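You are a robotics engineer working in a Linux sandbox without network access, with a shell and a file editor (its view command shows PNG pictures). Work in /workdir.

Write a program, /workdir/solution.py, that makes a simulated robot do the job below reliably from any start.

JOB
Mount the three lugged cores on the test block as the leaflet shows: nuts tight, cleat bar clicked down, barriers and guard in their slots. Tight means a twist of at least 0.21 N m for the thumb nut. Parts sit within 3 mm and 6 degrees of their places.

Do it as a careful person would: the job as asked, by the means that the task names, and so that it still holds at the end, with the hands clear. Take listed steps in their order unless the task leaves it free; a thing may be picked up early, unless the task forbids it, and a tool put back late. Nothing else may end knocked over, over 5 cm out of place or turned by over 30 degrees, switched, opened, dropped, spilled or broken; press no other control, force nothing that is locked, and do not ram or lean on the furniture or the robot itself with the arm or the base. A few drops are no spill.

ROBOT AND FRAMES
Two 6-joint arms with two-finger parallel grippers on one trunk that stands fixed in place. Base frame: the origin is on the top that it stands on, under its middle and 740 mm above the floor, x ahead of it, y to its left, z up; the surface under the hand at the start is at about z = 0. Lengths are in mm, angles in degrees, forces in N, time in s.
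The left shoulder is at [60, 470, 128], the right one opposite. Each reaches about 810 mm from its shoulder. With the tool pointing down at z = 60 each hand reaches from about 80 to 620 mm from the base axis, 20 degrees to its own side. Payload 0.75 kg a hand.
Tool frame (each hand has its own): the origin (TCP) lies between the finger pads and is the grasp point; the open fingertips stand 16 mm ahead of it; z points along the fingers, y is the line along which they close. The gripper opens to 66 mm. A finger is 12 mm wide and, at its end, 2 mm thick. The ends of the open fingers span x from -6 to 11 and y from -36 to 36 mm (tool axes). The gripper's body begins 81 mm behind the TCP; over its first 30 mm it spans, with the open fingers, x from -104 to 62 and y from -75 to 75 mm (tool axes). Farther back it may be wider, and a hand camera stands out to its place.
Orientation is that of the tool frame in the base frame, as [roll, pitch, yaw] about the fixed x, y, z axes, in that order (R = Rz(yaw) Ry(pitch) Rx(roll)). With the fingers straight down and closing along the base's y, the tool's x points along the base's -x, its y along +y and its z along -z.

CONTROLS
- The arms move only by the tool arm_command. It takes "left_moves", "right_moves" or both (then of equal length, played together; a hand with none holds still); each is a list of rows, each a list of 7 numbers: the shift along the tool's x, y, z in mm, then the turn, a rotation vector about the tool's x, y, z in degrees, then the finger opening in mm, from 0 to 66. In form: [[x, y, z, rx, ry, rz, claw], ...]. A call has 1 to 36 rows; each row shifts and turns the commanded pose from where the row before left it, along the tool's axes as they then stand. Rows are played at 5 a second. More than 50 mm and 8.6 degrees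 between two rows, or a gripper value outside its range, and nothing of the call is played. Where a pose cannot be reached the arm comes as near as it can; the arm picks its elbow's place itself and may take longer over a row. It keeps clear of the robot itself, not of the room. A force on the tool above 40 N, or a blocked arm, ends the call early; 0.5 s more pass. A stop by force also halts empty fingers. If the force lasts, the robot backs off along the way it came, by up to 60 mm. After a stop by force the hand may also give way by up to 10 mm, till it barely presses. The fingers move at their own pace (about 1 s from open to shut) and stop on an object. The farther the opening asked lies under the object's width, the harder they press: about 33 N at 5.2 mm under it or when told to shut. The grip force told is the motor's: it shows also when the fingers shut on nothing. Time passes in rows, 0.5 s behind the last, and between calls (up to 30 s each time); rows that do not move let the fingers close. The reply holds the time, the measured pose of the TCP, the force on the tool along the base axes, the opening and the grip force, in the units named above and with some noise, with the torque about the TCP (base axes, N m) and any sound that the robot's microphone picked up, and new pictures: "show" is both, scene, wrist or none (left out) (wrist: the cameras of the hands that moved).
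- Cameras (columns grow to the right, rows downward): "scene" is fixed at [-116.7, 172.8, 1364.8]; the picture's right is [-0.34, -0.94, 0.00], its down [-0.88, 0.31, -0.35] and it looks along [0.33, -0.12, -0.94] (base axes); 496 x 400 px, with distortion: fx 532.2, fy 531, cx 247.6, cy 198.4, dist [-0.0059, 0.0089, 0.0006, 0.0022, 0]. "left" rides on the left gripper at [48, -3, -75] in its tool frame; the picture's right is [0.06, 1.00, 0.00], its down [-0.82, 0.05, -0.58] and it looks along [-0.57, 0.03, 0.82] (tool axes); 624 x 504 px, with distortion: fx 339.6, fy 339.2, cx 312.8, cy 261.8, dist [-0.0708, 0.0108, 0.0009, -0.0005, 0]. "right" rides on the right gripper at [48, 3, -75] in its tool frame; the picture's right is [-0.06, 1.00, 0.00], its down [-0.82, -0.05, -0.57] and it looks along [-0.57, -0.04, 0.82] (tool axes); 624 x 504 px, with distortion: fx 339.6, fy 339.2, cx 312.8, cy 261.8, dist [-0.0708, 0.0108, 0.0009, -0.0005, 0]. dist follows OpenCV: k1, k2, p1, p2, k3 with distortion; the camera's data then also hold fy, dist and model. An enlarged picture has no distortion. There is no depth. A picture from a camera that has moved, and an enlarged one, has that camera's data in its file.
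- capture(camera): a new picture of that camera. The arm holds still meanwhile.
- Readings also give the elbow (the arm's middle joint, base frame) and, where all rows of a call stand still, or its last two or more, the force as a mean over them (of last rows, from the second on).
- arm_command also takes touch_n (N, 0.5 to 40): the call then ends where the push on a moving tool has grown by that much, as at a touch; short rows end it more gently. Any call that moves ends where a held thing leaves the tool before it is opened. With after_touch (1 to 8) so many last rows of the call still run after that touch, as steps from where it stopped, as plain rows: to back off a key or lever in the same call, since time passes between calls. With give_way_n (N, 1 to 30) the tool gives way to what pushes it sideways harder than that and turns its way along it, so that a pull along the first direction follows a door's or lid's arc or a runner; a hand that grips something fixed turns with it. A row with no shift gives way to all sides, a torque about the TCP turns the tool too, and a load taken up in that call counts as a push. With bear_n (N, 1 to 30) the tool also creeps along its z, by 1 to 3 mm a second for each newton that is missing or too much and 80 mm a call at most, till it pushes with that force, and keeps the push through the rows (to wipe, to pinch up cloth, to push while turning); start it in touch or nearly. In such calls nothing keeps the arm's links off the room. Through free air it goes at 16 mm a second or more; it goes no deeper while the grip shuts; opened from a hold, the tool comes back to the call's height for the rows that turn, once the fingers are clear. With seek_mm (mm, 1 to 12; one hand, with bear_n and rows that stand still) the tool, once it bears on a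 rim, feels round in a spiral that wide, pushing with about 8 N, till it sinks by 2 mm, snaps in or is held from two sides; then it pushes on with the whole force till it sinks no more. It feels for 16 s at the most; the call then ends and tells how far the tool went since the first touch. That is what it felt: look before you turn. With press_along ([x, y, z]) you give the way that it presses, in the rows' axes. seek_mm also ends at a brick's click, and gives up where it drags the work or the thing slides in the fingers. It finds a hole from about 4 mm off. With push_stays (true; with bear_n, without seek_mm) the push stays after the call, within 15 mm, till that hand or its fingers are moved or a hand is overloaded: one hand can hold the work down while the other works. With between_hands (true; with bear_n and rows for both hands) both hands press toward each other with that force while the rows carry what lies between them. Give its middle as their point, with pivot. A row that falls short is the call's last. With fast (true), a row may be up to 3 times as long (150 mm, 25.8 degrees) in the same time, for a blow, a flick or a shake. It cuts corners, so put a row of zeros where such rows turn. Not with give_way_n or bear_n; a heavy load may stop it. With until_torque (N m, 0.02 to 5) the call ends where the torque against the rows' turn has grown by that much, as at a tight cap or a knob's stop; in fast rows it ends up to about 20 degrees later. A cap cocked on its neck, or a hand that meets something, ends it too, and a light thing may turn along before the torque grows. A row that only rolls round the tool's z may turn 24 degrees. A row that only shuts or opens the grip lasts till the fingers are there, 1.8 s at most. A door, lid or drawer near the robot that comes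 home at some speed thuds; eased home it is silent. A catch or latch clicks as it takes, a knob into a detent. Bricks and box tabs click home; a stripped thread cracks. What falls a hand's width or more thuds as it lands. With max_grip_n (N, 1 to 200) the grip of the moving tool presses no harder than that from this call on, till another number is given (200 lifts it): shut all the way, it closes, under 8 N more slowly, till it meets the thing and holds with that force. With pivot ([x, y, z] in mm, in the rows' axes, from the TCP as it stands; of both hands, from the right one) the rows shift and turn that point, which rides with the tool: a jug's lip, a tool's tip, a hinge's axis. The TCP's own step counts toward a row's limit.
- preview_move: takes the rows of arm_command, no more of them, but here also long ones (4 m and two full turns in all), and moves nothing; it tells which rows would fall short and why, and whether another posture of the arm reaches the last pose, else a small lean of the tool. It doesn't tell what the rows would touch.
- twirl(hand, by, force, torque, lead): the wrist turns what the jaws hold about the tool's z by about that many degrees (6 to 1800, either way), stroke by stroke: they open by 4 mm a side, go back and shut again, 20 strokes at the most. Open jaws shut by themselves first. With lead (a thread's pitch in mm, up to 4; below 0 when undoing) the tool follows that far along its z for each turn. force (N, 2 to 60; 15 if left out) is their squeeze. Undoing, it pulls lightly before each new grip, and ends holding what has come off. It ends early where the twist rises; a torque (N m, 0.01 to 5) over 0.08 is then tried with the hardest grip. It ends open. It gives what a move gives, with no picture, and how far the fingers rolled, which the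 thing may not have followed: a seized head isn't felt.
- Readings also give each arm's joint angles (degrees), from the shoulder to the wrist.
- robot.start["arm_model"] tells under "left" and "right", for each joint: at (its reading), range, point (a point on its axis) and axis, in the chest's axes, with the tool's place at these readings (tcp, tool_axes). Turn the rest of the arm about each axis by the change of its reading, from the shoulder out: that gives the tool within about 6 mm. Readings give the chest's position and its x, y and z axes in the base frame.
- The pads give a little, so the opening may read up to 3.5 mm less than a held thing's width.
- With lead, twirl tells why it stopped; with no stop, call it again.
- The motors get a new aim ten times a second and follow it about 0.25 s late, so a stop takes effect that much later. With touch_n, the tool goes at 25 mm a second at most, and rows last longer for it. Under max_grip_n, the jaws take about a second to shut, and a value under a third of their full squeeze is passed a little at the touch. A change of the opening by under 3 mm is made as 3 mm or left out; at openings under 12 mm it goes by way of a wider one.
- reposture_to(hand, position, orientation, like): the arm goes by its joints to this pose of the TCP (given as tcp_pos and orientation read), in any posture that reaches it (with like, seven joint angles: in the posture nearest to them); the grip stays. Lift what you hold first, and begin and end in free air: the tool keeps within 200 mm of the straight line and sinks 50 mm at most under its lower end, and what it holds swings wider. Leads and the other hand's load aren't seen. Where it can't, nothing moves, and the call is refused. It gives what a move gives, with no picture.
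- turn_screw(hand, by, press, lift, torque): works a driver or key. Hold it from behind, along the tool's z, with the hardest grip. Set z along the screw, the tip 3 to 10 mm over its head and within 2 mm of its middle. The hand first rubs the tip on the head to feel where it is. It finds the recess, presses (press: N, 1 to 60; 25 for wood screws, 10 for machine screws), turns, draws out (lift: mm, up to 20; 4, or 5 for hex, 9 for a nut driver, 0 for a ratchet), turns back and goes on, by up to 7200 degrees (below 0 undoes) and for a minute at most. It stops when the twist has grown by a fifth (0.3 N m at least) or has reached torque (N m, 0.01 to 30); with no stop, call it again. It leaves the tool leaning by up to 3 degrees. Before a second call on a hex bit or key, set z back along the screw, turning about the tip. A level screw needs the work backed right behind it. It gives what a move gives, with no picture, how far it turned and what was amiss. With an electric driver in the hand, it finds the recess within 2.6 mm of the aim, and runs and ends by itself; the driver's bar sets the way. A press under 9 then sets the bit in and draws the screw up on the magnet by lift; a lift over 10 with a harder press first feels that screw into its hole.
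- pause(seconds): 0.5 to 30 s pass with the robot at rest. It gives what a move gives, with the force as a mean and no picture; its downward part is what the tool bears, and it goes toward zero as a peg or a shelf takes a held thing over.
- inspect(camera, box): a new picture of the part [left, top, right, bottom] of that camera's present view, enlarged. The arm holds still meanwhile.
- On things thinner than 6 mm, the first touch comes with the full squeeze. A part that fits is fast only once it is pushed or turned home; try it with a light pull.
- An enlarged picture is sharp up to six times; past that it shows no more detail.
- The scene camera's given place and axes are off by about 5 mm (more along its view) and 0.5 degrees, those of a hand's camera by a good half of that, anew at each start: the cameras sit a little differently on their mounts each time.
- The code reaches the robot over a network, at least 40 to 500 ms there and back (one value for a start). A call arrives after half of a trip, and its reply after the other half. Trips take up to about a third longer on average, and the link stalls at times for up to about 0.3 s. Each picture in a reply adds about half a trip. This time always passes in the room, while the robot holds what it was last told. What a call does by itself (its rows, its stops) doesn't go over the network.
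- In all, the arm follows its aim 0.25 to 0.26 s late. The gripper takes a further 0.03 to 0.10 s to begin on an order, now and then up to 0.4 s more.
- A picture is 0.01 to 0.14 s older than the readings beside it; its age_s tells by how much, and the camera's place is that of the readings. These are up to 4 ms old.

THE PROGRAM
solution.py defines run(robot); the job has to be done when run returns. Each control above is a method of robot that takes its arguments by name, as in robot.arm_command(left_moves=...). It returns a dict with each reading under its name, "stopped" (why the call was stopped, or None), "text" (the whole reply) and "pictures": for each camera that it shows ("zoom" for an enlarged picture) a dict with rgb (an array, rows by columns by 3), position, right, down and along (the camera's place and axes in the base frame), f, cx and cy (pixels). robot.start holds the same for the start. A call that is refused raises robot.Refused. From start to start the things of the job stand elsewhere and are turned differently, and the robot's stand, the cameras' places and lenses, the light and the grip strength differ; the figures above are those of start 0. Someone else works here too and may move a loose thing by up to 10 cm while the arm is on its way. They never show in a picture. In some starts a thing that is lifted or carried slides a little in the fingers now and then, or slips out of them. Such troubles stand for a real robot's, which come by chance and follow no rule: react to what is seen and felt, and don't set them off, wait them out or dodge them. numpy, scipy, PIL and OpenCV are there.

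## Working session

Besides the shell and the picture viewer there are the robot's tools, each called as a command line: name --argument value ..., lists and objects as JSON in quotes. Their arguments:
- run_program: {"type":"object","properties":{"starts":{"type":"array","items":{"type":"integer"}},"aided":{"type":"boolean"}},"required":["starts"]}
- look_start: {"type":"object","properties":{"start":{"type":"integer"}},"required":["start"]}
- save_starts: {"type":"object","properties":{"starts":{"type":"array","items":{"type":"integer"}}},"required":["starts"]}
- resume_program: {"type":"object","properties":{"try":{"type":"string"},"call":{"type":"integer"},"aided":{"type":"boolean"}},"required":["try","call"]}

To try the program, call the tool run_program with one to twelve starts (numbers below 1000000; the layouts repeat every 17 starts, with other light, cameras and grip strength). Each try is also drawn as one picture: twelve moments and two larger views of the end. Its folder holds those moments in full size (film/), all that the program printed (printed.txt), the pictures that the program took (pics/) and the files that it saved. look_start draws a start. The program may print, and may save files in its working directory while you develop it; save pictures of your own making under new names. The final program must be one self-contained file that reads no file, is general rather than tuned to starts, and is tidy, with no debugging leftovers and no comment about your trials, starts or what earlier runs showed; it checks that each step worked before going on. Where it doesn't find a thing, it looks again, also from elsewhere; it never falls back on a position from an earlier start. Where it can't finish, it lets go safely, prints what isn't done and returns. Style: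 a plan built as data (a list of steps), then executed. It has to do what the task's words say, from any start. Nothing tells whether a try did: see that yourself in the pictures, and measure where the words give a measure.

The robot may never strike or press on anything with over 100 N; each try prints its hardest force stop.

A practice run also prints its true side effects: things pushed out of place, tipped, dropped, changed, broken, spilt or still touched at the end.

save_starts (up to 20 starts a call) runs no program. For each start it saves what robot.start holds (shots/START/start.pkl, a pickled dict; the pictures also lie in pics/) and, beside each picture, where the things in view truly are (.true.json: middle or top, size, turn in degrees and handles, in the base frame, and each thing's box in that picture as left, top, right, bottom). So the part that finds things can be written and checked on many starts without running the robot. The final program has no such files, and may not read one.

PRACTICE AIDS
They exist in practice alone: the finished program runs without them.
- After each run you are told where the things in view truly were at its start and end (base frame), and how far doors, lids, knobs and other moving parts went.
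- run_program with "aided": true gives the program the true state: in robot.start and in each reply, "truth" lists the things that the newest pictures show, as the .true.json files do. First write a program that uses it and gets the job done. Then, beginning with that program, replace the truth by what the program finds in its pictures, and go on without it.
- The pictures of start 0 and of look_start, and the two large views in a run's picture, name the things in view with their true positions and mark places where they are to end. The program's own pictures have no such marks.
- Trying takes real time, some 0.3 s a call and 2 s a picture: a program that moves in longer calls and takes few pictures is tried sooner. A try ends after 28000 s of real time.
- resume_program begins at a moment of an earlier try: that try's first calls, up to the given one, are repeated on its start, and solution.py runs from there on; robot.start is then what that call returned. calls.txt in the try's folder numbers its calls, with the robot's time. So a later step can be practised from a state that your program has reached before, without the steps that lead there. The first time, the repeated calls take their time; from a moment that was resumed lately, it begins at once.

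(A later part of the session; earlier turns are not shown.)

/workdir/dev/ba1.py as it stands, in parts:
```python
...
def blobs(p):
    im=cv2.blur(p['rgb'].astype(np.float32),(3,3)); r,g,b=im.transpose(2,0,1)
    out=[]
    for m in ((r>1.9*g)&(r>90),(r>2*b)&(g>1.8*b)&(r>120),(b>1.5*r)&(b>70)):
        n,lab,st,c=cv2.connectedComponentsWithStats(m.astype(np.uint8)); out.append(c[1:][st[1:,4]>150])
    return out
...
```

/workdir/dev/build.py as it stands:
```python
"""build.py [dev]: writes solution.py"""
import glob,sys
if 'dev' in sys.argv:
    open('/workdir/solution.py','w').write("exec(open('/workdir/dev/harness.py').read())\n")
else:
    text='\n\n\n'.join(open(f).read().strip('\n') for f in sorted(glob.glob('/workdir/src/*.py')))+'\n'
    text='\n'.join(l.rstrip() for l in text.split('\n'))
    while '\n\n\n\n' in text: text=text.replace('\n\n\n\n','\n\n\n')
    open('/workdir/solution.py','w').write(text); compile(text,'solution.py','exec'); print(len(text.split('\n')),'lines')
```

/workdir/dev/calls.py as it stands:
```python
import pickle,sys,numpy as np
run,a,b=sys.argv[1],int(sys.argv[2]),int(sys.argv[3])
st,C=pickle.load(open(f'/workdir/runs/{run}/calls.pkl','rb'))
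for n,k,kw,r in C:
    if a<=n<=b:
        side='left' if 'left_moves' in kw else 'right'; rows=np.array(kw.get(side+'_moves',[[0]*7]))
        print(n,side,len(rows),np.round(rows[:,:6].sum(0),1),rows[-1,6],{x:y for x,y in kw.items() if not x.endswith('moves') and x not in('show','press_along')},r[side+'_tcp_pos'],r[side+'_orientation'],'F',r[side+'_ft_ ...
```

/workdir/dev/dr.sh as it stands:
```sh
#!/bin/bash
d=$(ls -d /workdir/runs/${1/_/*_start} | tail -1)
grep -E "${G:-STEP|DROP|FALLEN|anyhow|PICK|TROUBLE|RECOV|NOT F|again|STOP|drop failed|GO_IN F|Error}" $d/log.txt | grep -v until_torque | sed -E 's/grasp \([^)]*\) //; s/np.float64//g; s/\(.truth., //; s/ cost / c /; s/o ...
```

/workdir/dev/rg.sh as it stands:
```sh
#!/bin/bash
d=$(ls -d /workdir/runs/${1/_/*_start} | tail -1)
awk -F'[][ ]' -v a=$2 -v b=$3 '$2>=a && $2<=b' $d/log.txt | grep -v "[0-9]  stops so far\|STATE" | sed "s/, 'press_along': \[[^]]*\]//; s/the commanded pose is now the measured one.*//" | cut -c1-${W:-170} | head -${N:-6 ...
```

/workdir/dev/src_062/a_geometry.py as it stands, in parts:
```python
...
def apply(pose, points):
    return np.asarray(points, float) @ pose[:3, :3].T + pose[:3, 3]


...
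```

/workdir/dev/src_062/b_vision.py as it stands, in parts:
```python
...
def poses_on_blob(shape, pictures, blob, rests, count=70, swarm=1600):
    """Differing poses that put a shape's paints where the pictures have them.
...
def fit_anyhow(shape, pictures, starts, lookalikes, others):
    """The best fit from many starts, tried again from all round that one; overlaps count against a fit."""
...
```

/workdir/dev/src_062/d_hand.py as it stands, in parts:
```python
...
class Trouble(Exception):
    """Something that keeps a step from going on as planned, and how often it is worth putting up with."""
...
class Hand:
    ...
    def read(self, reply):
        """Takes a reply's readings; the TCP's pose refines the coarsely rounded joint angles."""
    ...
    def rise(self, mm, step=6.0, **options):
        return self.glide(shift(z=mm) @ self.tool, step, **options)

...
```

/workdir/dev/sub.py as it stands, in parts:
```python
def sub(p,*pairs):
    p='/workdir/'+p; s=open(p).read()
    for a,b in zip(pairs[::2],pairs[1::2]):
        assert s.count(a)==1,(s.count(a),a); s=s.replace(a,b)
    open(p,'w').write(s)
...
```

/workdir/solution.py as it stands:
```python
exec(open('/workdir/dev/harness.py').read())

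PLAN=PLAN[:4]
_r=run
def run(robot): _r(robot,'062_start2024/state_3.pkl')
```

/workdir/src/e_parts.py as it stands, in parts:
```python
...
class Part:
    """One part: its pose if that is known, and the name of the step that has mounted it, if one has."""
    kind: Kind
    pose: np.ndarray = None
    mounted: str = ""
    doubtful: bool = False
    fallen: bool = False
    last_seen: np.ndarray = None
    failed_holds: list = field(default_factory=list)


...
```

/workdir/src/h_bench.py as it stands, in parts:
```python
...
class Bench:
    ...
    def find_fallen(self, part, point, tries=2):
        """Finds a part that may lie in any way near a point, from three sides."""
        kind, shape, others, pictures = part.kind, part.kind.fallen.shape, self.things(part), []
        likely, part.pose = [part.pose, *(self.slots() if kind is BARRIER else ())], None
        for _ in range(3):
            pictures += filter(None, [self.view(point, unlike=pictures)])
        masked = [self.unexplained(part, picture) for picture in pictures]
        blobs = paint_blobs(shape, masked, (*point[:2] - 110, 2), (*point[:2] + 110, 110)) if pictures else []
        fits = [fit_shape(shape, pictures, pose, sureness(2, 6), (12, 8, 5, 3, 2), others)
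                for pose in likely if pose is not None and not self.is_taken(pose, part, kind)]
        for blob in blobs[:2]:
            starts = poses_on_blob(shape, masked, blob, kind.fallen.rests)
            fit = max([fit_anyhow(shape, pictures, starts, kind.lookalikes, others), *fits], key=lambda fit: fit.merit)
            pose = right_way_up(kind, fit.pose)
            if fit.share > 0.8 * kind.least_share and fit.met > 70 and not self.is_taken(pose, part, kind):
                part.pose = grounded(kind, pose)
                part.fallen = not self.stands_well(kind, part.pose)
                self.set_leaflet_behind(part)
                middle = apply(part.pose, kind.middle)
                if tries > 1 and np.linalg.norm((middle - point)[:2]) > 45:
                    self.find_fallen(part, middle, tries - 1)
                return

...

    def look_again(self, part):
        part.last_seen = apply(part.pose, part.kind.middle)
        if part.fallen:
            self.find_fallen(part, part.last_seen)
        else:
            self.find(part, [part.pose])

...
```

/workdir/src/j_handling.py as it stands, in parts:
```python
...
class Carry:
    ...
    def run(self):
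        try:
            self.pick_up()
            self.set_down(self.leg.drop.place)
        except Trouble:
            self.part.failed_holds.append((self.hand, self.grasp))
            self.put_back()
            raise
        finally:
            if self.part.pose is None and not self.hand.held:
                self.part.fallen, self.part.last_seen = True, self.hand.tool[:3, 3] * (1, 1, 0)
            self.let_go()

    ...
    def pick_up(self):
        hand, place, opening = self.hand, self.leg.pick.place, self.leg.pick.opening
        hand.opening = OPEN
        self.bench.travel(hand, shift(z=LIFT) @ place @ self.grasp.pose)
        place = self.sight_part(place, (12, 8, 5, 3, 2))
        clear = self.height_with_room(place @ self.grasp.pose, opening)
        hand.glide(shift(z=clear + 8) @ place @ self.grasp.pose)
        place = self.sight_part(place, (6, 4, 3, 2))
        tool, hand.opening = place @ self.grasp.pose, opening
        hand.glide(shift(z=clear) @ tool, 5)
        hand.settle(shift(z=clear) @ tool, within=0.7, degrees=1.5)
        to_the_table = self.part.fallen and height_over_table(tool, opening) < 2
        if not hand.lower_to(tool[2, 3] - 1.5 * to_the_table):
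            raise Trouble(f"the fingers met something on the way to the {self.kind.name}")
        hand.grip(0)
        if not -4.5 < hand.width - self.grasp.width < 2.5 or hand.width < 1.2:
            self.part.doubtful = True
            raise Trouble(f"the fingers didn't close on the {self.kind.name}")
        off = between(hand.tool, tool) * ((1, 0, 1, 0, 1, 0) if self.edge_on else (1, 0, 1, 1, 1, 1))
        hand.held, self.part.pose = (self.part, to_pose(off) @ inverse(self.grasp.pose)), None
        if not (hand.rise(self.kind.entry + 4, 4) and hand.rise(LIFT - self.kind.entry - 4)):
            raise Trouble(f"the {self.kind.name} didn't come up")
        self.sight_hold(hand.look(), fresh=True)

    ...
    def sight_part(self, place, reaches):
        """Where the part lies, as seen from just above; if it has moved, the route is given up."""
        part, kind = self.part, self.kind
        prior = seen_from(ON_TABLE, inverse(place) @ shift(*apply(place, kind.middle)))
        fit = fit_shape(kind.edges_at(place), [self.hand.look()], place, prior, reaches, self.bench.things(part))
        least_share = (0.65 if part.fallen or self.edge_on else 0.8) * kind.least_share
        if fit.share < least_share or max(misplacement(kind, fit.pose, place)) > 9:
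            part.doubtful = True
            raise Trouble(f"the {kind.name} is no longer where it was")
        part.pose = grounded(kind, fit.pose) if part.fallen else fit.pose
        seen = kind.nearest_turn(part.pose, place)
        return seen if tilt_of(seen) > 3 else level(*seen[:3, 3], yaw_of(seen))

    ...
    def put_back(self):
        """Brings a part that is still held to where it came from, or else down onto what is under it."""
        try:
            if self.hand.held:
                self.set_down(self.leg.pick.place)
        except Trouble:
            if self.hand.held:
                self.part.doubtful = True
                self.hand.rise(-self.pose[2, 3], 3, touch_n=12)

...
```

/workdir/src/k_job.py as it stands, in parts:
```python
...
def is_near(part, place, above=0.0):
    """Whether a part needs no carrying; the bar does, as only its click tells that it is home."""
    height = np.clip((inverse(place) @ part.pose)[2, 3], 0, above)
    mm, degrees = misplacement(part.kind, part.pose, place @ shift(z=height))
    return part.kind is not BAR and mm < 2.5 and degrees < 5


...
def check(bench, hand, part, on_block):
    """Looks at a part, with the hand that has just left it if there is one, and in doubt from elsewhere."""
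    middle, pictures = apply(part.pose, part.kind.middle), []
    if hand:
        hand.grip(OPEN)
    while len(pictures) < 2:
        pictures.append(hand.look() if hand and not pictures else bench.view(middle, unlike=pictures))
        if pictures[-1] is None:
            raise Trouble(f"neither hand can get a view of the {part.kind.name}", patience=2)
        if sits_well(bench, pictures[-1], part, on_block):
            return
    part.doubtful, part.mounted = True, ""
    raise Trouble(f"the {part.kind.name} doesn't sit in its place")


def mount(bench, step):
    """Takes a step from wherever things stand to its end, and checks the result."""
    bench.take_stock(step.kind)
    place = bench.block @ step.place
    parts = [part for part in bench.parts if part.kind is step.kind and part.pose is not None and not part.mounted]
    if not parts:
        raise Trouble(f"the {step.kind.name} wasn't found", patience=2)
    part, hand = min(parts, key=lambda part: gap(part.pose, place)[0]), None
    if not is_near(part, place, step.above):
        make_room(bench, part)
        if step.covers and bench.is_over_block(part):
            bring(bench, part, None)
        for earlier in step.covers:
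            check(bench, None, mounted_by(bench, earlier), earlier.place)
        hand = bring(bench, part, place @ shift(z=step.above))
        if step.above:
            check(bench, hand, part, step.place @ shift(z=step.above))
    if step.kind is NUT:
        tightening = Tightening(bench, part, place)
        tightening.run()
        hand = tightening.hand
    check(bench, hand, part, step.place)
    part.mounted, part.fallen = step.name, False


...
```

```bash
cd /workdir; cat > /tmp/e.py <<'E'
exec(open('/workdir/dev/sub.py').read())
sub('src/h_bench.py','''        for blob in blobs[:2]:
            starts = poses_on_blob(shape, masked, blob, kind.fallen.rests)
            fit = max([fit_anyhow(shape, pictures, starts, kind.lookalikes, others), *fits], key=lambda fit: fit.merit)
''','''        for blob in blobs[:2] or [None]:
            starts = poses_on_blob(shape, masked, blob, kind.fallen.rests) if blob else [fit.pose for fit in fits]
            fit = max([fit_anyhow(shape, pictures, starts, kind.lookalikes, others), *fits], key=lambda fit: fit.merit)
''','''    def look_again(self, part):
        part.last_seen = apply(part.pose, part.kind.middle)
        if part.fallen:
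''','''    def look_again(self, part):
        """Whatever has moved a part may also have tipped it, which one picture doesn't always show."""
        part.last_seen = apply(part.pose, part.kind.middle)
        if part.kind.fallen:
''')
sub('src/j_handling.py','''            self.part.failed_holds.append((self.hand, self.grasp))
''','''            self.part.failed_holds.append((self.hand, self.grasp))
            self.part.doubtful = True
''','''            self.part.doubtful = True
            raise Trouble(f"the fingers didn't close''','''            raise Trouble(f"the fingers didn't close''',
'''            part.doubtful = True
            raise Trouble(f"the {kind.name} is no longer''','''            raise Trouble(f"the {kind.name} is no longer''',
'''                self.part.doubtful = True
                self.hand.rise(-self''','''                self.hand.rise(-self''')
sub('src/k_job.py','''    part.doubtful, part.mounted = True, ""
''','''    part.doubtful, part.fallen, part.mounted = True, True, ""
''','''    if not is_near(part, place, step.above):
''','''    part.doubtful = True
    if not is_near(part, place, step.above):
''')
sub('src/e_parts.py','''    """One part: its pose if that is known, and the name of the step that has mounted it, if one has."""
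''','''    """One part: its pose if that is known, and the name of the step that has mounted it, if one has.

    doubtful: unless it is mounted by then, it has to be looked at again at the next stocktaking.
    fallen: it may lie in any way, and is to be set upright on the table before it is fitted.
    """
''')
E
python3 /tmp/e.py; grep -n "doubtful" src/*.py; sed -n '/def fit_anyhow/,$p' src/b_vision.py | head -20
```

```text
src/e_parts.py:114:    doubtful: unless it is mounted by then, it has to be looked at again at the next stocktaking.
src/e_parts.py:120:    doubtful: bool = False
src/h_bench.py:328:            if not part.mounted and part.pose is not None and (part.doubtful or not still_there(part, scene)):
src/h_bench.py:330:            part.doubtful = False
src/j_handling.py:42:            self.part.doubtful = True
src/k_job.py:89:    part.doubtful, part.fallen, part.mounted = True, True, ""
src/k_job.py:101:    part.doubtful = True
def fit_anyhow(shape, pictures, starts, lookalikes, others):
    """The best fit from many starts, tried again from all round that one; overlaps count against a fit."""
    random, middle = np.random.default_rng(0), shift(*shape.outer_box[0].mean(0))
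    prior, around = seen_from(sureness(10, 20), middle), solids([(pose, other.boxes) for other, pose in others])

    def merit(fit):
        room = min(clearance(solids([(fit.pose, shape.boxes)]), around), shape.heights(fit.pose)[0])
        return fit.merit * (1 - 0.3 * ramp(room, -1.5, -4) - 0.3 * ramp(room, 6, 12))

    fits = [fit_shape(shape, pictures, start, prior, (12, 8, 5, 3, 2), others) for start in starts]
    best = max(fits, key=merit, default=Fit(np.eye(4)))
    fits += [fit_shape(shape, pictures, best.pose @ alike, prior, (8, 5, 3, 2), others) for alike in lookalikes]
    for _ in range(3):
        fits.sort(key=merit, reverse=True)
        fits += [fit_shape(shape, pictures, fit.pose @ middle @ to_pose(random.normal(size=6) * (2, 2, 2, 8, 8, 8))
                           @ inverse(middle), prior, (8, 5, 3, 2, 2), others) for fit in fits[:4] * 2]
    return max(fits, key=merit, default=best)
```

```bash
cd /workdir; cat > /tmp/e.py <<'E'
exec(open('/workdir/dev/sub.py').read())
sub('src/h_bench.py','''        """Whatever has moved a part may also have tipped it, which one picture doesn't always show."""
        part.last_seen = apply(part.pose, part.kind.middle)
        if part.kind.fallen:
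''','''        """Whatever has moved a round part may also have rolled it over, which one picture doesn't always show."""
        part.last_seen = apply(part.pose, part.kind.middle)
        if part.fallen or part.kind in (NUT, *CORES.values()):
''')
E
python3 /tmp/e.py; python3 -c "exec(open('/workdir/solution.py').read())" && echo fine
```

```text
fine
```

resume_program --try "062_start2024" --call 242

```text
start 2024: the program ran to its end; ended at 1090 s after 170 calls; force stops 0; side effects: none; picture: runs/064_start2024/film.png
truly, at the start (base frame, mm): lugged core middle [102.0, 179.0, 9.0], turned -82.0 degrees; lugged core middle [292.0, 276.0, 9.0], turned -86.0 degrees; lugged core middle [121.0, 293.0, 9.0], turned -63.0 degrees; phase barrier middle [278.0, -183.0, 42.0], turned -88.0 degrees; phase barrier middle [279.0, -243.0, 42.0], turned -88.0 degrees; terminal guard middle [423.0, 463.0, 47.0], turned 59.0 degrees; thumb nut middle [467.0, 117.0, 9.0], turned -100.0 degrees; thumb nut middle [427.0, -89.0, 9.0], turned 95.0 degrees; thumb nut middle [201.0, -169.0, 9.0], turned 95.0 degrees; cleat bar middle [461.0, -264.0, 12.0], turned 173.0 degrees; slotted plywood holder middle [278.0, -213.0, 13.0], turned -88.0 degrees; leaflet middle [620.0, 109.0, 133.0], turned -89.0 degrees
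truly, at the end (base frame, mm): lugged core middle [258.0, 50.0, 41.0], turned -90.0 degrees; lugged core middle [258.0, -25.0, 41.0], turned -90.0 degrees; lugged core middle [258.0, 125.0, 41.0], turned -90.0 degrees; phase barrier middle [278.0, -183.0, 42.0], turned -88.0 degrees; phase barrier middle [279.0, -243.0, 42.0], turned -88.0 degrees; terminal guard middle [423.0, 463.0, 47.0], turned 59.0 degrees; thumb nut middle [320.0, 125.0, 45.0], turned 157.0 degrees; thumb nut middle [427.0, -89.0, 9.0], turned 95.0 degrees; thumb nut middle [201.0, -169.0, 9.0], turned 95.0 degrees; cleat bar middle [461.0, -264.0, 12.0], turned 173.0 degrees; leaflet middle [621.0, 109.0, 133.0], turned -89.0 degrees; slotted plywood holder middle [278.0, -213.0, 13.0], turned -88.0 degrees
```

```bash
cd /workdir; G="STEP|DROP|FALLEN|PICK|TROUBLE|STOP|CHECK|spot|tight" W=150 N=60 dev/dr.sh 064_2024 0 1000; cat dev/sm.py | head -30; ls dev | tr '\n' ' '
```

```text
222 STEP thumb nut tight on the red core
229 FALLEN thumb nut (465 114 9.1) -> (508 113 18 | -23 t177.1) True [])
231  CHECK red core (-0 1 0 0 0 -0.1) 94 100
231 PICK thumb nut left c 1 0 (508 113 18 | -167 t177.1) -> (450 8 14 | 90 t90.0) RELAY
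262 FALLEN thumb nut (448 -1 15.1) -> (447 7 14 | -89 t88.8) True [])
262 PICK thumb nut right c 0 0 (447 7 14 | -89 t88.8) -> (450 80 0 | 72 t0.0) RELAY
292 FALLEN thumb nut (452 80 10.0) -> (452 79 0 | -114 t1.5) False [])
292 PICK thumb nut left c 0 0 (452 79 0 | -42 t0.0) -> (318 123 43 | -12 t0.0) 
321  CHECK thumb nut (-0 0 0 -0 0 0.0) 64 66
388  tight True h 0 fr 0.09 0.16 0.20 0.13 0.17 0.15 0.17 0.15 0.17 0.16 0.16 0.20 0.18 0.14 0.18 0.19 0.17 0.13 0.16 0.15 0.19 0.15 0.17 0.15 0.15 -0
392  CHECK thumb nut (-0 0 0 1 0 -0.0) 66 66
"""sm.py RUN : one line per step"""
import sys,glob,re
for d in sorted(glob.glob(f'/workdir/runs/{sys.argv[1].replace("_","*_start")}'+('' if '_' in sys.argv[1] else '_start*')),key=lambda s:int(s.split('start')[-1])):
    out=[];cur=''
    for l in open(d+'/log.txt'):
        n,t=re.match(r'\[(\d+) (\d+)\]',l).groups() if l[0]=='[' else ('','')
        b=l.split(']',1)[-1].strip()
        if b.startswith('STEP'):
            nm=b.split()[1] if 'nut' not in b else 'nut'; out.append(f'|{nm[:4]}@{n}')
        elif b.startswith('PICK'): out.append(('L' if ' left ' in b else 'R')+('r' if 'RELAY' in b else ''))
        elif b.startswith('GO_IN'): out[-1]+='+' if 'True' in b else '-'
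        elif b.startswith('TIGHTEN'): out.append('T')
        elif b.startswith('TROUBLE'): out.append(f'<{n}:'+b.split(':',1)[1].strip()[:44]+'>')
        elif b.startswith('CHECK'):
            v=[float(x) for x in re.search(r'\((.*?)\)',b).group(1).split()]
            if 'nut' not in b and (max(map(abs,v[:3]))>1.9 or max(map(abs,v[3:]))>2.5): out.append('chk'+re.search(r'\(.*?\)',b).group(0))
        elif 'STOP' in b and 'until_torque' not in b: out.append(f'[STOP{n}]')
        elif 'heard' in b and 'snap' not in b: out.append(f'[{n} '+b[b.index('heard'):][:20]+']')
        elif b.startswith('Traceback'): out.append('CRASH')
    print(d.split('/')[-1],' '.join(out)[:int(sys.argv[2]) if len(sys.argv)>2 else 900])
Ts.pkl __pycache__ an1.py an2.py an3.py ba.py ba1.py ba2.py ba3.py ba4.py base.py blk.py blocks.pkl blocks.py build.py cal19.pkl cal2.pkl cal2.py cal4.pkl calls.py core.py dr.sh draw.py drops.py edge.py fing.pkl fing_g.pkl fl.py flip.py g.pkl goins.py goins2.py harness.py hold1.py hold2.py judge.py jumps.py kin.py lg.sh log5.pkl mv.py nones.py nut3.py nut4.py off.py parts.pkl parts2.pkl plan.py prev.py rec.py respot.py rg.sh rival.py sag.py sag2.py sc1.py sc2.py sc3.py sc4.py selfcol.pkl show.py sinks.py slides.py slips.py sm.py solution_050.py spots.py src_037 src_042 src_049 src_050 src_062 st1.py st2.py st3.py sub.py t1.py t10.py t11.py t12.py t13.py t14.py t15.py t16.py t17.py t18.py t19.py t2.py t20.py t21.py t22.py t23.py t24.py t25.py t26.py t3.py t4.py t5.py t6.py t7.py t8.py t9.py vis.py 
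```

```bash
cd /workdir; python3 dev/build.py dev; cat solution.py; df -h /workdir | tail -1; du -sh runs
```

```text
exec(open('/workdir/dev/harness.py').read())
/dev/vda        252G   18G   64G  22% /
16G	runs
```

run_program --starts '[2030,2031,2032,2033,2034,2035,2036,2037,2038,2039,2040,2041]'

```text
start 2030: the program ran to its end; ended at 1810 s after 729 calls; force stops 0; side effects: none; picture: runs/065_start2030/film.png
truly, at the start (base frame, mm): lugged core middle [482.0, 135.0, 9.0], turned -14.0 degrees; lugged core middle [202.0, 175.0, 9.0], turned -9.0 degrees; lugged core middle [409.0, 277.0, 9.0], turned 60.0 degrees; phase barrier middle [347.0, -92.0, 42.0], turned -78.0 degrees; phase barrier middle [360.0, -151.0, 42.0], turned -78.0 degrees; terminal guard middle [493.0, 498.0, 47.0], turned -22.0 degrees; thumb nut middle [450.0, -250.0, 9.0], turned -6.0 degrees; thumb nut middle [191.0, -178.0, 9.0], turned 143.0 degrees; thumb nut middle [144.0, 77.0, 9.0], turned 9.0 degrees; cleat bar middle [136.0, -302.0, 12.0], turned -47.0 degrees; slotted plywood holder middle [353.0, -121.0, 13.0], turned -78.0 degrees; leaflet middle [650.0, 77.0, 133.0], turned -89.0 degrees
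truly, at the end (base frame, mm): lugged core middle [307.0, 101.0, 41.0], turned -90.0 degrees; lugged core middle [307.0, 25.0, 41.0], turned -90.0 degrees; lugged core middle [308.0, 175.0, 41.0], turned -90.0 degrees; phase barrier middle [371.0, 138.0, 42.0], turned 90.0 degrees; phase barrier middle [370.0, 63.0, 42.0], turned -90.0 degrees; terminal guard middle [370.0, 100.0, 59.0], turned -90.0 degrees; thumb nut middle [370.0, 25.0, 45.0], turned -35.0 degrees; thumb nut middle [370.0, 100.0, 45.0], turned -103.0 degrees; thumb nut middle [370.0, 175.0, 45.0], turned -25.0 degrees; cleat bar middle [265.0, 100.0, 63.0], turned -90.0 degrees

start 2031: the program ran to its end; ended at 1682 s after 637 calls; force stops 0; side effects: none; picture: runs/065_start2031/film.png
truly, at the start (base frame, mm): lugged core middle [370.0, 201.0, 9.0], turned -75.0 degrees; lugged core middle [332.0, 270.0, 9.0], turned -95.0 degrees; lugged core middle [207.0, 412.0, 9.0], turned 133.0 degrees; phase barrier middle [286.0, -214.0, 42.0], turned -110.0 degrees; phase barrier middle [266.0, -270.0, 42.0], turned -110.0 degrees; terminal guard middle [495.0, 391.0, 47.0], turned 74.0 degrees; thumb nut middle [204.0, -11.0, 9.0], turned 15.0 degrees; thumb nut middle [162.0, -244.0, 9.0], turned -93.0 degrees; thumb nut middle [172.0, -149.0, 9.0], turned 83.0 degrees; cleat bar middle [481.0, -97.0, 12.0], turned 71.0 degrees; slotted plywood holder middle [276.0, -242.0, 13.0], turned -110.0 degrees; leaflet middle [665.0, -6.0, 133.0], turned -89.0 degrees
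truly, at the end (base frame, mm): lugged core middle [306.0, -1.0, 41.0], turned -90.0 degrees; lugged core middle [308.0, -75.0, 41.0], turned -91.0 degrees; lugged core middle [307.0, 76.0, 41.0], turned -90.0 degrees; phase barrier middle [370.0, 38.0, 42.0], turned 90.0 degrees; phase barrier middle [370.0, -37.0, 42.0], turned -90.0 degrees; terminal guard middle [371.0, 0.0, 59.0], turned -90.0 degrees; thumb nut middle [370.0, 75.0, 45.0], turned -33.0 degrees; thumb nut middle [370.0, -75.0, 45.0], turned -162.0 degrees; thumb nut middle [370.0, 0.0, 45.0], turned -21.0 degrees; cleat bar middle [265.0, 0.0, 63.0], turned 90.0 degrees; slotted plywood holder middle [274.0, -244.0, 13.0], turned -111.0 degrees

start 2032: the program ran to its end; ended at 2066 s after 702 calls; force stops 0; side effects: none; picture: runs/065_start2032/film.png
truly, at the start (base frame, mm): lugged core middle [502.0, -45.0, 9.0], turned -14.0 degrees; lugged core middle [132.0, 189.0, 9.0], turned -92.0 degrees; lugged core middle [168.0, 303.0, 9.0], turned -106.0 degrees; phase barrier middle [367.0, -182.0, 42.0], turned -92.0 degrees; phase barrier middle [364.0, -242.0, 42.0], turned -92.0 degrees; terminal guard middle [491.0, 401.0, 47.0], turned -109.0 degrees; thumb nut middle [169.0, 1.0, 9.0], turned 164.0 degrees; thumb nut middle [269.0, -226.0, 9.0], turned -24.0 degrees; thumb nut middle [43.0, -243.0, 9.0], turned -2.0 degrees; cleat bar middle [469.0, -293.0, 12.0], turned 77.0 degrees; slotted plywood holder middle [365.0, -212.0, 13.0], turned -92.0 degrees; leaflet middle [650.0, 20.0, 133.0], turned -90.0 degrees
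truly, at the end (base frame, mm): lugged core middle [307.0, 1.0, 41.0], turned -90.0 degrees; lugged core middle [308.0, -75.0, 41.0], turned -90.0 degrees; lugged core middle [307.0, 75.0, 41.0], turned -90.0 degrees; phase barrier middle [370.0, 38.0, 42.0], turned 90.0 degrees; phase barrier middle [371.0, -37.0, 42.0], turned -90.0 degrees; terminal guard middle [371.0, -1.0, 59.0], turned 90.0 degrees; thumb nut middle [370.0, 75.0, 45.0], turned -23.0 degrees; thumb nut middle [370.0, 0.0, 45.0], turned -56.0 degrees; thumb nut middle [370.0, -75.0, 45.0], turned 163.0 degrees; cleat bar middle [265.0, 0.0, 63.0], turned 90.0 degrees; slotted plywood holder middle [365.0, -212.0, 13.0], turned -92.0 degrees

start 2033: the program ran to its end; ended at 2109 s after 774 calls; force stops 0; side effects: none; picture: runs/065_start2033/film.png
truly, at the start (base frame, mm): lugged core middle [252.0, 126.0, 9.0], turned -53.0 degrees; lugged core middle [116.0, 271.0, 9.0], turned 40.0 degrees; lugged core middle [251.0, 280.0, 9.0], turned -5.0 degrees; phase barrier middle [276.0, -302.0, 42.0], turned -85.0 degrees; phase barrier middle [281.0, -361.0, 42.0], turned -85.0 degrees; terminal guard middle [408.0, 197.0, 47.0], turned -108.0 degrees; thumb nut middle [78.0, -46.0, 9.0], turned 147.0 degrees; thumb nut middle [34.0, -331.0, 9.0], turned -93.0 degrees; thumb nut middle [10.0, -115.0, 9.0], turned 70.0 degrees; cleat bar middle [386.0, -501.0, 12.0], turned 134.0 degrees; leaflet middle [518.0, -183.0, 133.0], turned -83.0 degrees; slotted plywood holder middle [278.0, -331.0, 13.0], turned -85.0 degrees
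truly, at the end (base frame, mm): lugged core middle [206.0, -99.0, 41.0], turned -90.0 degrees; lugged core middle [206.0, -174.0, 41.0], turned -90.0 degrees; lugged core middle [208.0, -25.0, 41.0], turned -90.0 degrees; phase barrier middle [271.0, -62.0, 42.0], turned -90.0 degrees; phase barrier middle [270.0, -137.0, 42.0], turned -90.0 degrees; terminal guard middle [270.0, -101.0, 59.0], turned -90.0 degrees; thumb nut middle [270.0, -25.0, 45.0], turned 132.0 degrees; thumb nut middle [270.0, -175.0, 45.0], turned -178.0 degrees; thumb nut middle [270.0, -100.0, 45.0], turned 32.0 degrees; cleat bar middle [165.0, -100.0, 63.0], turned -90.0 degrees; slotted plywood holder middle [278.0, -331.0, 13.0], turned -85.0 degrees; leaflet middle [518.0, -183.0, 133.0], turned -83.0 degrees

start 2034: the program ran to its end; ended at 1780 s after 654 calls; force stops 0; side effects: none; picture: runs/065_start2034/film.png
truly, at the start (base frame, mm): lugged core middle [302.0, 289.0, 9.0], turned -76.0 degrees; lugged core middle [458.0, 513.0, 9.0], turned -108.0 degrees; lugged core middle [133.0, 91.0, 9.0], turned 54.0 degrees; phase barrier middle [372.0, -120.0, 42.0], turned -85.0 degrees; phase barrier middle [377.0, -180.0, 42.0], turned -85.0 degrees; terminal guard middle [475.0, 320.0, 47.0], turned 95.0 degrees; thumb nut middle [161.0, -168.0, 9.0], turned -142.0 degrees; thumb nut middle [490.0, -70.0, 9.0], turned 51.0 degrees; thumb nut middle [306.0, -252.0, 9.0], turned 137.0 degrees; cleat bar middle [426.0, -353.0, 12.0], turned 179.0 degrees; slotted plywood holder middle [375.0, -150.0, 13.0], turned -85.0 degrees; leaflet middle [643.0, 87.0, 133.0], turned -88.0 degrees
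truly, at the end (base frame, mm): lugged core middle [308.0, 100.0, 41.0], turned -90.0 degrees; lugged core middle [307.0, 24.0, 41.0], turned -90.0 degrees; lugged core middle [308.0, 175.0, 41.0], turned -90.0 degrees; phase barrier middle [371.0, 138.0, 42.0], turned 90.0 degrees; phase barrier middle [370.0, 62.0, 42.0], turned -90.0 degrees; terminal guard middle [371.0, 99.0, 59.0], turned 90.0 degrees; thumb nut middle [370.0, 100.0, 45.0], turned -16.0 degrees; thumb nut middle [370.0, 175.0, 45.0], turned 66.0 degrees; thumb nut middle [370.0, 25.0, 45.0], turned 102.0 degrees; cleat bar middle [265.0, 100.0, 63.0], turned -90.0 degrees; slotted plywood holder middle [375.0, -149.0, 13.0], turned -86.0 degrees

start 2035: the program ran to its end; ended at 1762 s after 661 calls; force stops 0; side effects: none; picture: runs/065_start2035/film.png
truly, at the start (base frame, mm): lugged core middle [131.0, 214.0, 9.0], turned -77.0 degrees; lugged core middle [257.0, 433.0, 9.0], turned 37.0 degrees; lugged core middle [368.0, 437.0, 9.0], turned 5.0 degrees; phase barrier middle [215.0, -203.0, 42.0], turned -61.0 degrees; phase barrier middle [244.0, -255.0, 42.0], turned -61.0 degrees; terminal guard middle [481.0, 299.0, 47.0], turned -75.0 degrees; thumb nut middle [398.0, -324.0, 9.0], turned 111.0 degrees; thumb nut middle [413.0, -131.0, 9.0], turned -28.0 degrees; thumb nut middle [276.0, -395.0, 9.0], turned 149.0 degrees; cleat bar middle [462.0, -271.0, 12.0], turned -79.0 degrees; slotted plywood holder middle [230.0, -229.0, 13.0], turned -61.0 degrees; leaflet middle [671.0, 152.0, 133.0], turned -86.0 degrees
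truly, at the end (base frame, mm): lugged core middle [307.0, 50.0, 41.0], turned -90.0 degrees; lugged core middle [308.0, -25.0, 41.0], turned -89.0 degrees; lugged core middle [307.0, 126.0, 41.0], turned -90.0 degrees; phase barrier middle [370.0, 88.0, 42.0], turned 90.0 degrees; phase barrier middle [370.0, 12.0, 42.0], turned 90.0 degrees; terminal guard middle [370.0, 50.0, 59.0], turned -90.0 degrees; thumb nut middle [370.0, 50.0, 45.0], turned -88.0 degrees; thumb nut middle [370.0, 125.0, 45.0], turned -142.0 degrees; thumb nut middle [370.0, -25.0, 45.0], turned 118.0 degrees; cleat bar middle [265.0, 50.0, 63.0], turned -90.0 degrees; slotted plywood holder middle [230.0, -230.0, 13.0], turned -61.0 degrees

start 2036: the program ran to its end; ended at 1720 s after 665 calls; force stops 0; side effects: none; picture: runs/065_start2036/film.png
truly, at the start (base frame, mm): lugged core middle [389.0, 177.0, 9.0], turned -105.0 degrees; lugged core middle [488.0, 36.0, 9.0], turned -13.0 degrees; lugged core middle [253.0, 458.0, 9.0], turned 62.0 degrees; phase barrier middle [378.0, -210.0, 42.0], turned -95.0 degrees; phase barrier middle [373.0, -269.0, 42.0], turned -95.0 degrees; terminal guard middle [477.0, 410.0, 47.0], turned -47.0 degrees; thumb nut middle [268.0, 177.0, 9.0], turned -64.0 degrees; thumb nut middle [261.0, -269.0, 9.0], turned -146.0 degrees; thumb nut middle [200.0, -399.0, 9.0], turned 43.0 degrees; cleat bar middle [536.0, -330.0, 12.0], turned -40.0 degrees; slotted plywood holder middle [375.0, -239.0, 13.0], turned -95.0 degrees; leaflet middle [675.0, 12.0, 133.0], turned -88.0 degrees
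truly, at the end (base frame, mm): lugged core middle [306.0, 0.0, 41.0], turned -90.0 degrees; lugged core middle [307.0, -75.0, 41.0], turned -90.0 degrees; lugged core middle [308.0, 75.0, 41.0], turned -89.0 degrees; phase barrier middle [369.0, 37.0, 42.0], turned 90.0 degrees; phase barrier middle [370.0, -38.0, 42.0], turned -90.0 degrees; terminal guard middle [371.0, -1.0, 59.0], turned -90.0 degrees; thumb nut middle [370.0, 75.0, 45.0], turned -55.0 degrees; thumb nut middle [370.0, 0.0, 45.0], turned 175.0 degrees; thumb nut middle [370.0, -75.0, 45.0], turned 180.0 degrees; cleat bar middle [265.0, 0.0, 63.0], turned 90.0 degrees; slotted plywood holder middle [375.0, -240.0, 13.0], turned -96.0 degrees

start 2037: the program ran to its end; ended at 2153 s after 682 calls; force stops 0; side effects: none; picture: runs/065_start2037/film.png
truly, at the start (base frame, mm): lugged core middle [122.0, 139.0, 9.0], turned -13.0 degrees; lugged core middle [486.0, 531.0, 9.0], turned 77.0 degrees; lugged core middle [241.0, 406.0, 9.0], turned -84.0 degrees; phase barrier middle [375.0, -49.0, 42.0], turned -112.0 degrees; phase barrier middle [353.0, -105.0, 42.0], turned -112.0 degrees; terminal guard middle [464.0, 269.0, 47.0], turned 100.0 degrees; thumb nut middle [510.0, -32.0, 9.0], turned -99.0 degrees; thumb nut middle [332.0, -227.0, 9.0], turned 77.0 degrees; thumb nut middle [132.0, -175.0, 9.0], turned -173.0 degrees; cleat bar middle [557.0, -247.0, 12.0], turned 60.0 degrees; slotted plywood holder middle [364.0, -77.0, 13.0], turned -112.0 degrees; leaflet middle [657.0, 195.0, 133.0], turned -90.0 degrees
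truly, at the end (base frame, mm): lugged core middle [307.0, 151.0, 41.0], turned -90.0 degrees; lugged core middle [307.0, 75.0, 41.0], turned -90.0 degrees; lugged core middle [308.0, 225.0, 41.0], turned -90.0 degrees; phase barrier middle [370.0, 188.0, 42.0], turned 90.0 degrees; phase barrier middle [370.0, 113.0, 42.0], turned -90.0 degrees; terminal guard middle [371.0, 150.0, 59.0], turned 90.0 degrees; thumb nut middle [370.0, 225.0, 45.0], turned -96.0 degrees; thumb nut middle [370.0, 150.0, 45.0], turned 125.0 degrees; thumb nut middle [370.0, 75.0, 45.0], turned -47.0 degrees; cleat bar middle [265.0, 150.0, 63.0], turned 90.0 degrees

start 2038: the program ran to its end; ended at 1707 s after 676 calls; force stops 0; side effects: none; picture: runs/065_start2038/film.png
truly, at the start (base frame, mm): lugged core middle [488.0, 52.0, 9.0], turned -27.0 degrees; lugged core middle [355.0, 245.0, 9.0], turned 129.0 degrees; lugged core middle [189.0, 300.0, 9.0], turned 67.0 degrees; phase barrier middle [355.0, -284.0, 42.0], turned -114.0 degrees; phase barrier middle [331.0, -339.0, 42.0], turned -114.0 degrees; terminal guard middle [489.0, 349.0, 47.0], turned 91.0 degrees; thumb nut middle [325.0, -177.0, 9.0], turned 97.0 degrees; thumb nut middle [220.0, -301.0, 9.0], turned 156.0 degrees; thumb nut middle [244.0, -195.0, 9.0], turned -116.0 degrees; cleat bar middle [499.0, -201.0, 12.0], turned -109.0 degrees; slotted plywood holder middle [343.0, -311.0, 13.0], turned -114.0 degrees; leaflet middle [677.0, -11.0, 133.0], turned -87.0 degrees
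truly, at the end (base frame, mm): lugged core middle [307.0, 0.0, 41.0], turned -90.0 degrees; lugged core middle [308.0, -76.0, 41.0], turned -90.0 degrees; lugged core middle [307.0, 75.0, 41.0], turned -90.0 degrees; phase barrier middle [370.0, 37.0, 42.0], turned 90.0 degrees; phase barrier middle [370.0, -38.0, 42.0], turned -90.0 degrees; terminal guard middle [370.0, -1.0, 59.0], turned 90.0 degrees; thumb nut middle [370.0, 75.0, 45.0], turned -148.0 degrees; thumb nut middle [370.0, -75.0, 45.0], turned 112.0 degrees; thumb nut middle [370.0, 0.0, 45.0], turned -157.0 degrees; cleat bar middle [265.0, 0.0, 63.0], turned -90.0 degrees; slotted plywood holder middle [343.0, -311.0, 13.0], turned -114.0 degrees

start 2039: the program ran to its end; ended at 2320 s after 865 calls; force stops 0; side effects: none; picture: runs/065_start2039/film.png
truly, at the start (base frame, mm): lugged core middle [325.0, 160.0, 9.0], turned 130.0 degrees; lugged core middle [80.0, -73.0, 9.0], turned -173.0 degrees; lugged core middle [296.0, 312.0, 9.0], turned -76.0 degrees; phase barrier middle [300.0, -307.0, 42.0], turned -99.0 degrees; phase barrier middle [291.0, -367.0, 42.0], turned -99.0 degrees; terminal guard middle [441.0, 237.0, 47.0], turned 90.0 degrees; thumb nut middle [467.0, -145.0, 9.0], turned 28.0 degrees; thumb nut middle [146.0, -329.0, 9.0], turned -71.0 degrees; thumb nut middle [570.0, -342.0, 9.0], turned -105.0 degrees; cleat bar middle [472.0, -294.0, 12.0], turned 76.0 degrees; slotted plywood holder middle [296.0, -337.0, 13.0], turned -99.0 degrees; leaflet middle [653.0, -97.0, 133.0], turned -90.0 degrees
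truly, at the end (base frame, mm): lugged core middle [306.0, -100.0, 41.0], turned -90.0 degrees; lugged core middle [307.0, -175.0, 41.0], turned -90.0 degrees; lugged core middle [307.0, -25.0, 41.0], turned -90.0 degrees; phase barrier middle [370.0, -62.0, 42.0], turned -90.0 degrees; phase barrier middle [371.0, -137.0, 42.0], turned -90.0 degrees; terminal guard middle [370.0, -100.0, 59.0], turned 90.0 degrees; thumb nut middle [370.0, -25.0, 45.0], turned 35.0 degrees; thumb nut middle [370.0, -100.0, 45.0], turned -157.0 degrees; thumb nut middle [370.0, -175.0, 45.0], turned 158.0 degrees; cleat bar middle [265.0, -100.0, 63.0], turned 90.0 degrees; slotted plywood holder middle [294.0, -339.0, 13.0], turned -99.0 degrees

start 2040: the program ran to its end; ended at 1989 s after 749 calls; force stops 0; side effects: none; picture: runs/065_start2040/film.png
truly, at the start (base frame, mm): lugged core middle [351.0, 230.0, 9.0], turned -73.0 degrees; lugged core middle [132.0, 240.0, 9.0], turned -168.0 degrees; lugged core middle [364.0, 359.0, 9.0], turned -110.0 degrees; phase barrier middle [362.0, -231.0, 42.0], turned -66.0 degrees; phase barrier middle [387.0, -285.0, 42.0], turned -66.0 degrees; terminal guard middle [326.0, 19.0, 47.0], turned -170.0 degrees; thumb nut middle [470.0, -98.0, 9.0], turned -129.0 degrees; thumb nut middle [316.0, -426.0, 9.0], turned -156.0 degrees; thumb nut middle [130.0, -335.0, 9.0], turned -39.0 degrees; cleat bar middle [480.0, -241.0, 12.0], turned 83.0 degrees; slotted plywood holder middle [374.0, -258.0, 13.0], turned -66.0 degrees; leaflet middle [674.0, 36.0, 133.0], turned -90.0 degrees
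truly, at the end (base frame, mm): lugged core middle [307.0, 0.0, 41.0], turned -91.0 degrees; lugged core middle [308.0, -75.0, 41.0], turned -90.0 degrees; lugged core middle [308.0, 75.0, 41.0], turned -90.0 degrees; phase barrier middle [370.0, 38.0, 42.0], turned 90.0 degrees; phase barrier middle [370.0, -38.0, 42.0], turned -90.0 degrees; terminal guard middle [370.0, 0.0, 59.0], turned -90.0 degrees; thumb nut middle [370.0, 75.0, 45.0], turned 140.0 degrees; thumb nut middle [370.0, -75.0, 45.0], turned 161.0 degrees; thumb nut middle [370.0, 0.0, 45.0], turned 61.0 degrees; cleat bar middle [265.0, 0.0, 63.0], turned 90.0 degrees; slotted plywood holder middle [374.0, -258.0, 13.0], turned -66.0 degrees

start 2041: the program ran to its end; ended at 1588 s after 629 calls; force stops 0; side effects: none; picture: runs/065_start2041/film.png
truly, at the start (base frame, mm): lugged core middle [102.0, 179.0, 9.0], turned -82.0 degrees; lugged core middle [292.0, 276.0, 9.0], turned -86.0 degrees; lugged core middle [121.0, 293.0, 9.0], turned -63.0 degrees; phase barrier middle [278.0, -183.0, 42.0], turned -88.0 degrees; phase barrier middle [279.0, -243.0, 42.0], turned -88.0 degrees; terminal guard middle [423.0, 463.0, 47.0], turned 59.0 degrees; thumb nut middle [467.0, 117.0, 9.0], turned -100.0 degrees; thumb nut middle [427.0, -89.0, 9.0], turned 95.0 degrees; thumb nut middle [201.0, -169.0, 9.0], turned 95.0 degrees; cleat bar middle [461.0, -264.0, 12.0], turned 173.0 degrees; slotted plywood holder middle [278.0, -213.0, 13.0], turned -88.0 degrees; leaflet middle [620.0, 109.0, 133.0], turned -89.0 degrees
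truly, at the end (base frame, mm): lugged core middle [257.0, 50.0, 41.0], turned -90.0 degrees; lugged core middle [257.0, -24.0, 41.0], turned -90.0 degrees; lugged core middle [258.0, 125.0, 41.0], turned -90.0 degrees; phase barrier middle [320.0, 88.0, 42.0], turned 90.0 degrees; phase barrier middle [319.0, 13.0, 42.0], turned -90.0 degrees; terminal guard middle [321.0, 50.0, 59.0], turned -90.0 degrees; thumb nut middle [320.0, 125.0, 45.0], turned 9.0 degrees; thumb nut middle [320.0, 50.0, 45.0], turned 38.0 degrees; thumb nut middle [320.0, -25.0, 45.0], turned 91.0 degrees; cleat bar middle [215.0, 50.0, 63.0], turned -90.0 degrees; slotted plywood holder middle [278.0, -214.0, 13.0], turned -88.0 degrees
```

```bash
cd /workdir; python3 dev/sm.py 065 420
```

```text
065_start2030 |red@30 L+ |yell@91 L+ |blue@129 Lr+ L+ |nut@191 L+ T |nut@291 R+ T |nut@415 R+ T |clea@523 R+ |barr@560 Rr+ L+ |barr@631 R+ |guar@668 L-+
065_start2031 |red@29 Lr+ L+ |yell@112 L+ |blue@144 L+ |nut@176 L+ T |nut@280 R+ T |nut@386 R+ T |clea@488 R+ |barr@523 R+ |barr@559 R+ |guar@594 L+
065_start2032 |red@30 L [STOP81] <81:the red core slipped out of the fingers> |red@83 L+ |yell@121 R+ |blue@154 Lr+ L+ |nut@214 L+ T |nut@313 R+ T |nut@428 R+ T |clea@527 R+ |barr@564 R+ |barr@604 R+ |guar@641 L-+
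065_start2033 |red@30 L [STOP71] <71:the red core slipped out of the fingers> |red@73 L+ |yell@117 Lr+ R+ |blue@176 Lr+ R+ |nut@233 R+ T |nut@343 R+ T |nut@456 R+ T <572:the nut doesn't get tight> |nut@572 T |clea@619 R+ |barr@653 R+ |barr@685 R+ |guar@720 L-+
065_start2034 |red@30 L+ |yell@89 L+ |blue@119 L+ |nut@153 L+ T |nut@254 R+ T |nut@359 R+ T |clea@465 R+ |barr@502 Rr+ L+ |barr@571 R+ |guar@609 L+
065_start2035 |red@29 L+ |yell@89 L+ |blue@124 L+ |nut@160 R+ T |nut@277 R+ T |nut@388 R+ T |clea@505 R+ |barr@547 R+ |barr@581 R+ |guar@621 L+
065_start2036 |red@30 L+ |yell@89 L+ |blue@122 R+ |nut@155 L <163:the thumb nut is no longer where it was> |nut@164 chk(0.2 2.1 0.0 0.4 -0.6 0.5) L+ T |nut@292 R+ T |nut@404 R+ T |clea@509 R+ |barr@542 R+ |barr@579 R+ |guar@618 L+
065_start2037 |red@29 L+ |yell@93 L+ |blue@126 L+ |nut@157 L+ T |nut@267 Rr <276:the thumb nut is no longer where it was> |nut@277 Rr+ L+ T |nut@427 R+ T |clea@539 R+ |barr@573 L+ |barr@608 L+ |guar@643 L+
065_start2038 |red@29 L+ |yell@95 L+ |blue@139 L+ |nut@181 R+ T |nut@298 R+ T |nut@406 R+ T |clea@513 R+ |barr@556 R+ |barr@592 R+ |guar@627 L+
065_start2039 |red@32 L+ |yell@96 R <101:the yellow core is no longer where it was> |yell@102 Lr+ R [STOP163] <163:the yellow core slipped out of the fingers> |yell@165 R+ |blue@209 Rr+ R+ |nut@268 R+ T |nut@385 R [STOP401] <401:the thumb nut slipped out of the fingers> |nut@403 R+ T |nut@518 Rr+ Rr+ R+ T |clea@680 R+ |barr@715 R+ |barr@748 R <752:the barrier is no longer where it was> |barr@753 R+ |guar@825 L+
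065_start2040 |red@28 R+ L+ |yell@120 L+ |blue@151 L+ |nut@191 R+ T |nut@297 R+ R+ T |nut@433 R [STOP451] <451:the thumb nut slipped out of the fingers> |nut@453 R+ T |clea@565 R+ |barr@599 R+ |barr@634 R+ chk(2.1 -0.8 0.0 -1.1 -1.7 -0.3) |guar@675 R [STOP696] <696:the guard slipped out of the fingers> |guar@698 R+
065_start2041 |red@29 L+ |yell@86 L+ |blue@120 L+ |nut@150 L+ T |nut@254 R+ T |nut@368 R+ T |clea@478 R+ |barr@516 R+ |barr@552 R+ |guar@590 L+
```

```bash
cd /workdir; W=420 N=30 dev/rg.sh 065_2033 480 620; python3 dev/calls.py 065_start2033 500 506 | cut -c1-200; python3 dev/calls.py 065_start2033 566 572 | cut -c1-200
```

```text
[482 1292]  settled 3 el 91 (0.1 0.0 -0.1) (-0.2 0.1 0.1)
[484 1294]  lowered 1.6 True F [0.9, -0.8, 6.4]
[485 1294]  hold (0.4 0.1 -1.4 0.4 0.9 -0.7) 55 62 w 26.2
[485 1294]    block (0.2 1.1 0.8 0.2 -0.0 -0.4) 209 232 part off (0.1 -0.1 0.6 -0.0 0.8 -0.3)
[485 1294]  GO_IN True (0.1 -0.1 0.6 -0.0 0.8 -0.3) F [0.9, -0.8, 6.4]
[489 1301]  CHECK thumb nut (0.1 -0.4 0.5 0.4 -0.0 -0.0) 55 78
[489 1301] TIGHTEN right (1.0 0.0 23.0 0.0 180.0 0.0) 90 42 h 7.0
[496 1328]  settled 3 el 110 (-0.2 -0.6 -0.2) (0.1 0.1 0.0)
[498 1331]  lowered -0.6 True F [0.7, -0.5, 3.8]
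[572 1687] TROUBLE in run : the nut doesn't get tight
[572 1687] STEP thumb nut tight on the blue core
[581 1712]  anyhow thumb nut* [576, 578, 581] 70 (272.3 -175.1 39.0 | -130.0 t2.9) 164 209
[581 1712] FALLEN thumb nut (272.8 -175.0 45.5) -> (272.3 -175.1 39.0 | -130.0 t2.9) True ('truth', [])
[581 1712] TIGHTEN right (1.0 0.0 23.0 0.0 180.0 0.0) 90 42 h 3.0
[588 1740]  settled 3 el 110 (0.5 0.4 -0.1) (-0.0 -0.1 -0.0)
[590 1743]  lowered -1.5 True F [2.0, 1.6, 5.0]
[603 1801]   arm_command right [274.2, -178.0, 58.7] {'until_torque': 0.14} 14 STOP stopped in row 7 (right hand): the torque grew by the amount asked; 
[615 1815]  tight True h 1.2 fr 0.13 0.09 0.10 0.12 0.13 0.18 0.08 0.19 0.19 0.13 0.22 0.14 0.24 0.16 0.23 0.21 0.14 0.19 0.21 0.17 0.15 0.13 0.24 0.25 0.26 0.17 0.25 0.12 0.13 0.18 0.19 0.21 0.15 0.21 0.20 0.08 0.14 0.09 0.16 0.12 0.17 0.20 0.12 -0.24 | -0.19/1 0.08/2 0.05/2 0.12/3 0.15/4 0.10/4 0.19/7 0.30/4 0.33/4 0.39/4 0.55/4
[619 1820]  CHECK thumb nut (0.1 0.1 0.3 0.9 -0.0 -0.0) 64 66
[619 1820] STEP cleat bar clicked down
500 right 14 [  1.3   6.7   1.7  -0.4  -0.2 -85.5] 38.0 {} [273.7, -177.1, 63.2] [-178.2, -0.5, -136.0] F [-4.4, -5.2, -1.5] T [0.08, 0.0, -0.15] w 38.0 
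501 right 14 [ 4.  -4.8 -2.6 -0.5 -0.1 85.2] 0.0 {'until_torque': 0.14} [273.7, -180.0, 62.8] [-179.1, 1.5, 140.0] F [4.4, 6.8, 1.0] T [-0.06, 0.01, 0.1] w 26.0 
502 right 14 [  4.    6.6   2.   -0.2   0.4 -84.9] 38.0 {} [273.4, -174.5, 64.4] [-178.8, 0.0, -136.1] F [-3.2, -5.1, 0.5] T [0.0, 0.05, -0.16] w 38.0 
503 right 14 [ 5.8 -7.8 -2.6  0.   0.6 84.9] 0.0 {'until_torque': 0.14} [274.4, -180.8, 64.0] [-179.3, 1.7, 139.8] F [2.3, 3.7, -4.1] T [0.1, -0.06, 0.12] w 26.2 
504 right 14 [  5.3   7.    2.9  -0.2   0.3 -85. ] 38.0 {} [273.2, -174.6, 63.1] [-178.7, -0.2, -136.0] F [-1.5, -1.4, 0.2] T [-0.07, 0.03, -0.11] w 38.2 
505 right 14 [ 4.8 -8.  -2.6  0.5  0.1 85. ] 0.0 {'until_torque': 0.14} [274.3, -180.7, 63.0] [-179.3, 1.8, 139.7] F [3.8, 6.5, -7.3] T [-0.01, 0.05, 0.13] w 26.2 
506 right 14 [  5.6   6.8   2.9  -0.1   0.4 -85.1] 38.0 {} [272.9, -176.1, 63.5] [-178.5, -0.5, -136.3] F [-3.9, -6.2, -0.5] T [0.07, 0.0, -0.14] w 38.2 
566 right 14 [  7.8   5.    2.6   0.4   0.3 -85.3] 38.0 {} [270.1, -175.4, 56.1] [-178.7, -0.8, -136.3] F [-2.7, -5.5, 0.8] T [-0.06, 0.11, -0.15] w 38.0 
567 right 14 [  1.5 -10.   -2.6   0.3  -0.7  84.8] 0.0 {'until_torque': 0.14} [272.8, -179.2, 55.8] [-179.4, 1.4, 140.1] F [6.4, 10.2, -2.2] T [-0.19, 0.29, 0.08] w 26.0 
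568 right 14 [  4.4   4.6   2.3   0.4   0.5 -85. ] 38.0 {} [274.4, -178.7, 56.5] [-178.2, -0.7, -136.1] F [-0.4, -2.4, 0.1] T [-0.03, 0.07, -0.17] w 38.0 
569 right 13 [ 1.  -2.2 -2.7 -0.5 -0.4 85.2] 0.0 {'until_torque': 0.14} [273.1, -179.5, 56.1] [-179.4, 1.2, 140.0] F [1.9, 2.8, -4.0] T [0.23, -0.05, 0.14] w 26.0 
570 right 14 [  2.9   4.3   2.7   0.6  -0.1 -85.1] 38.0 {} [272.1, -178.1, 56.6] [-178.1, -1.0, -136.2] F [-2.5, -4.6, 0.2] T [-0.01, 0.06, -0.15] w 38.0 
571 right 3 [0. 0. 0. 0. 0. 0.] 41.0 {} [272.2, -177.9, 56.7] [-178.0, -1.0, -136.1] F [-2.7, -5.3, 0.3] T [0.06, 0.04, -0.08] w 41.0 
572 right 11 [ -1.6  -0.8 -61.9  -0.   -1.1   0. ] 41.0 {} [270.5, -177.9, 110.1] [-178.0, -0.8, -135.5] F [0.6, -0.7, -6.5] T [0.13, 0.01, 0.0] w 41.0 
```

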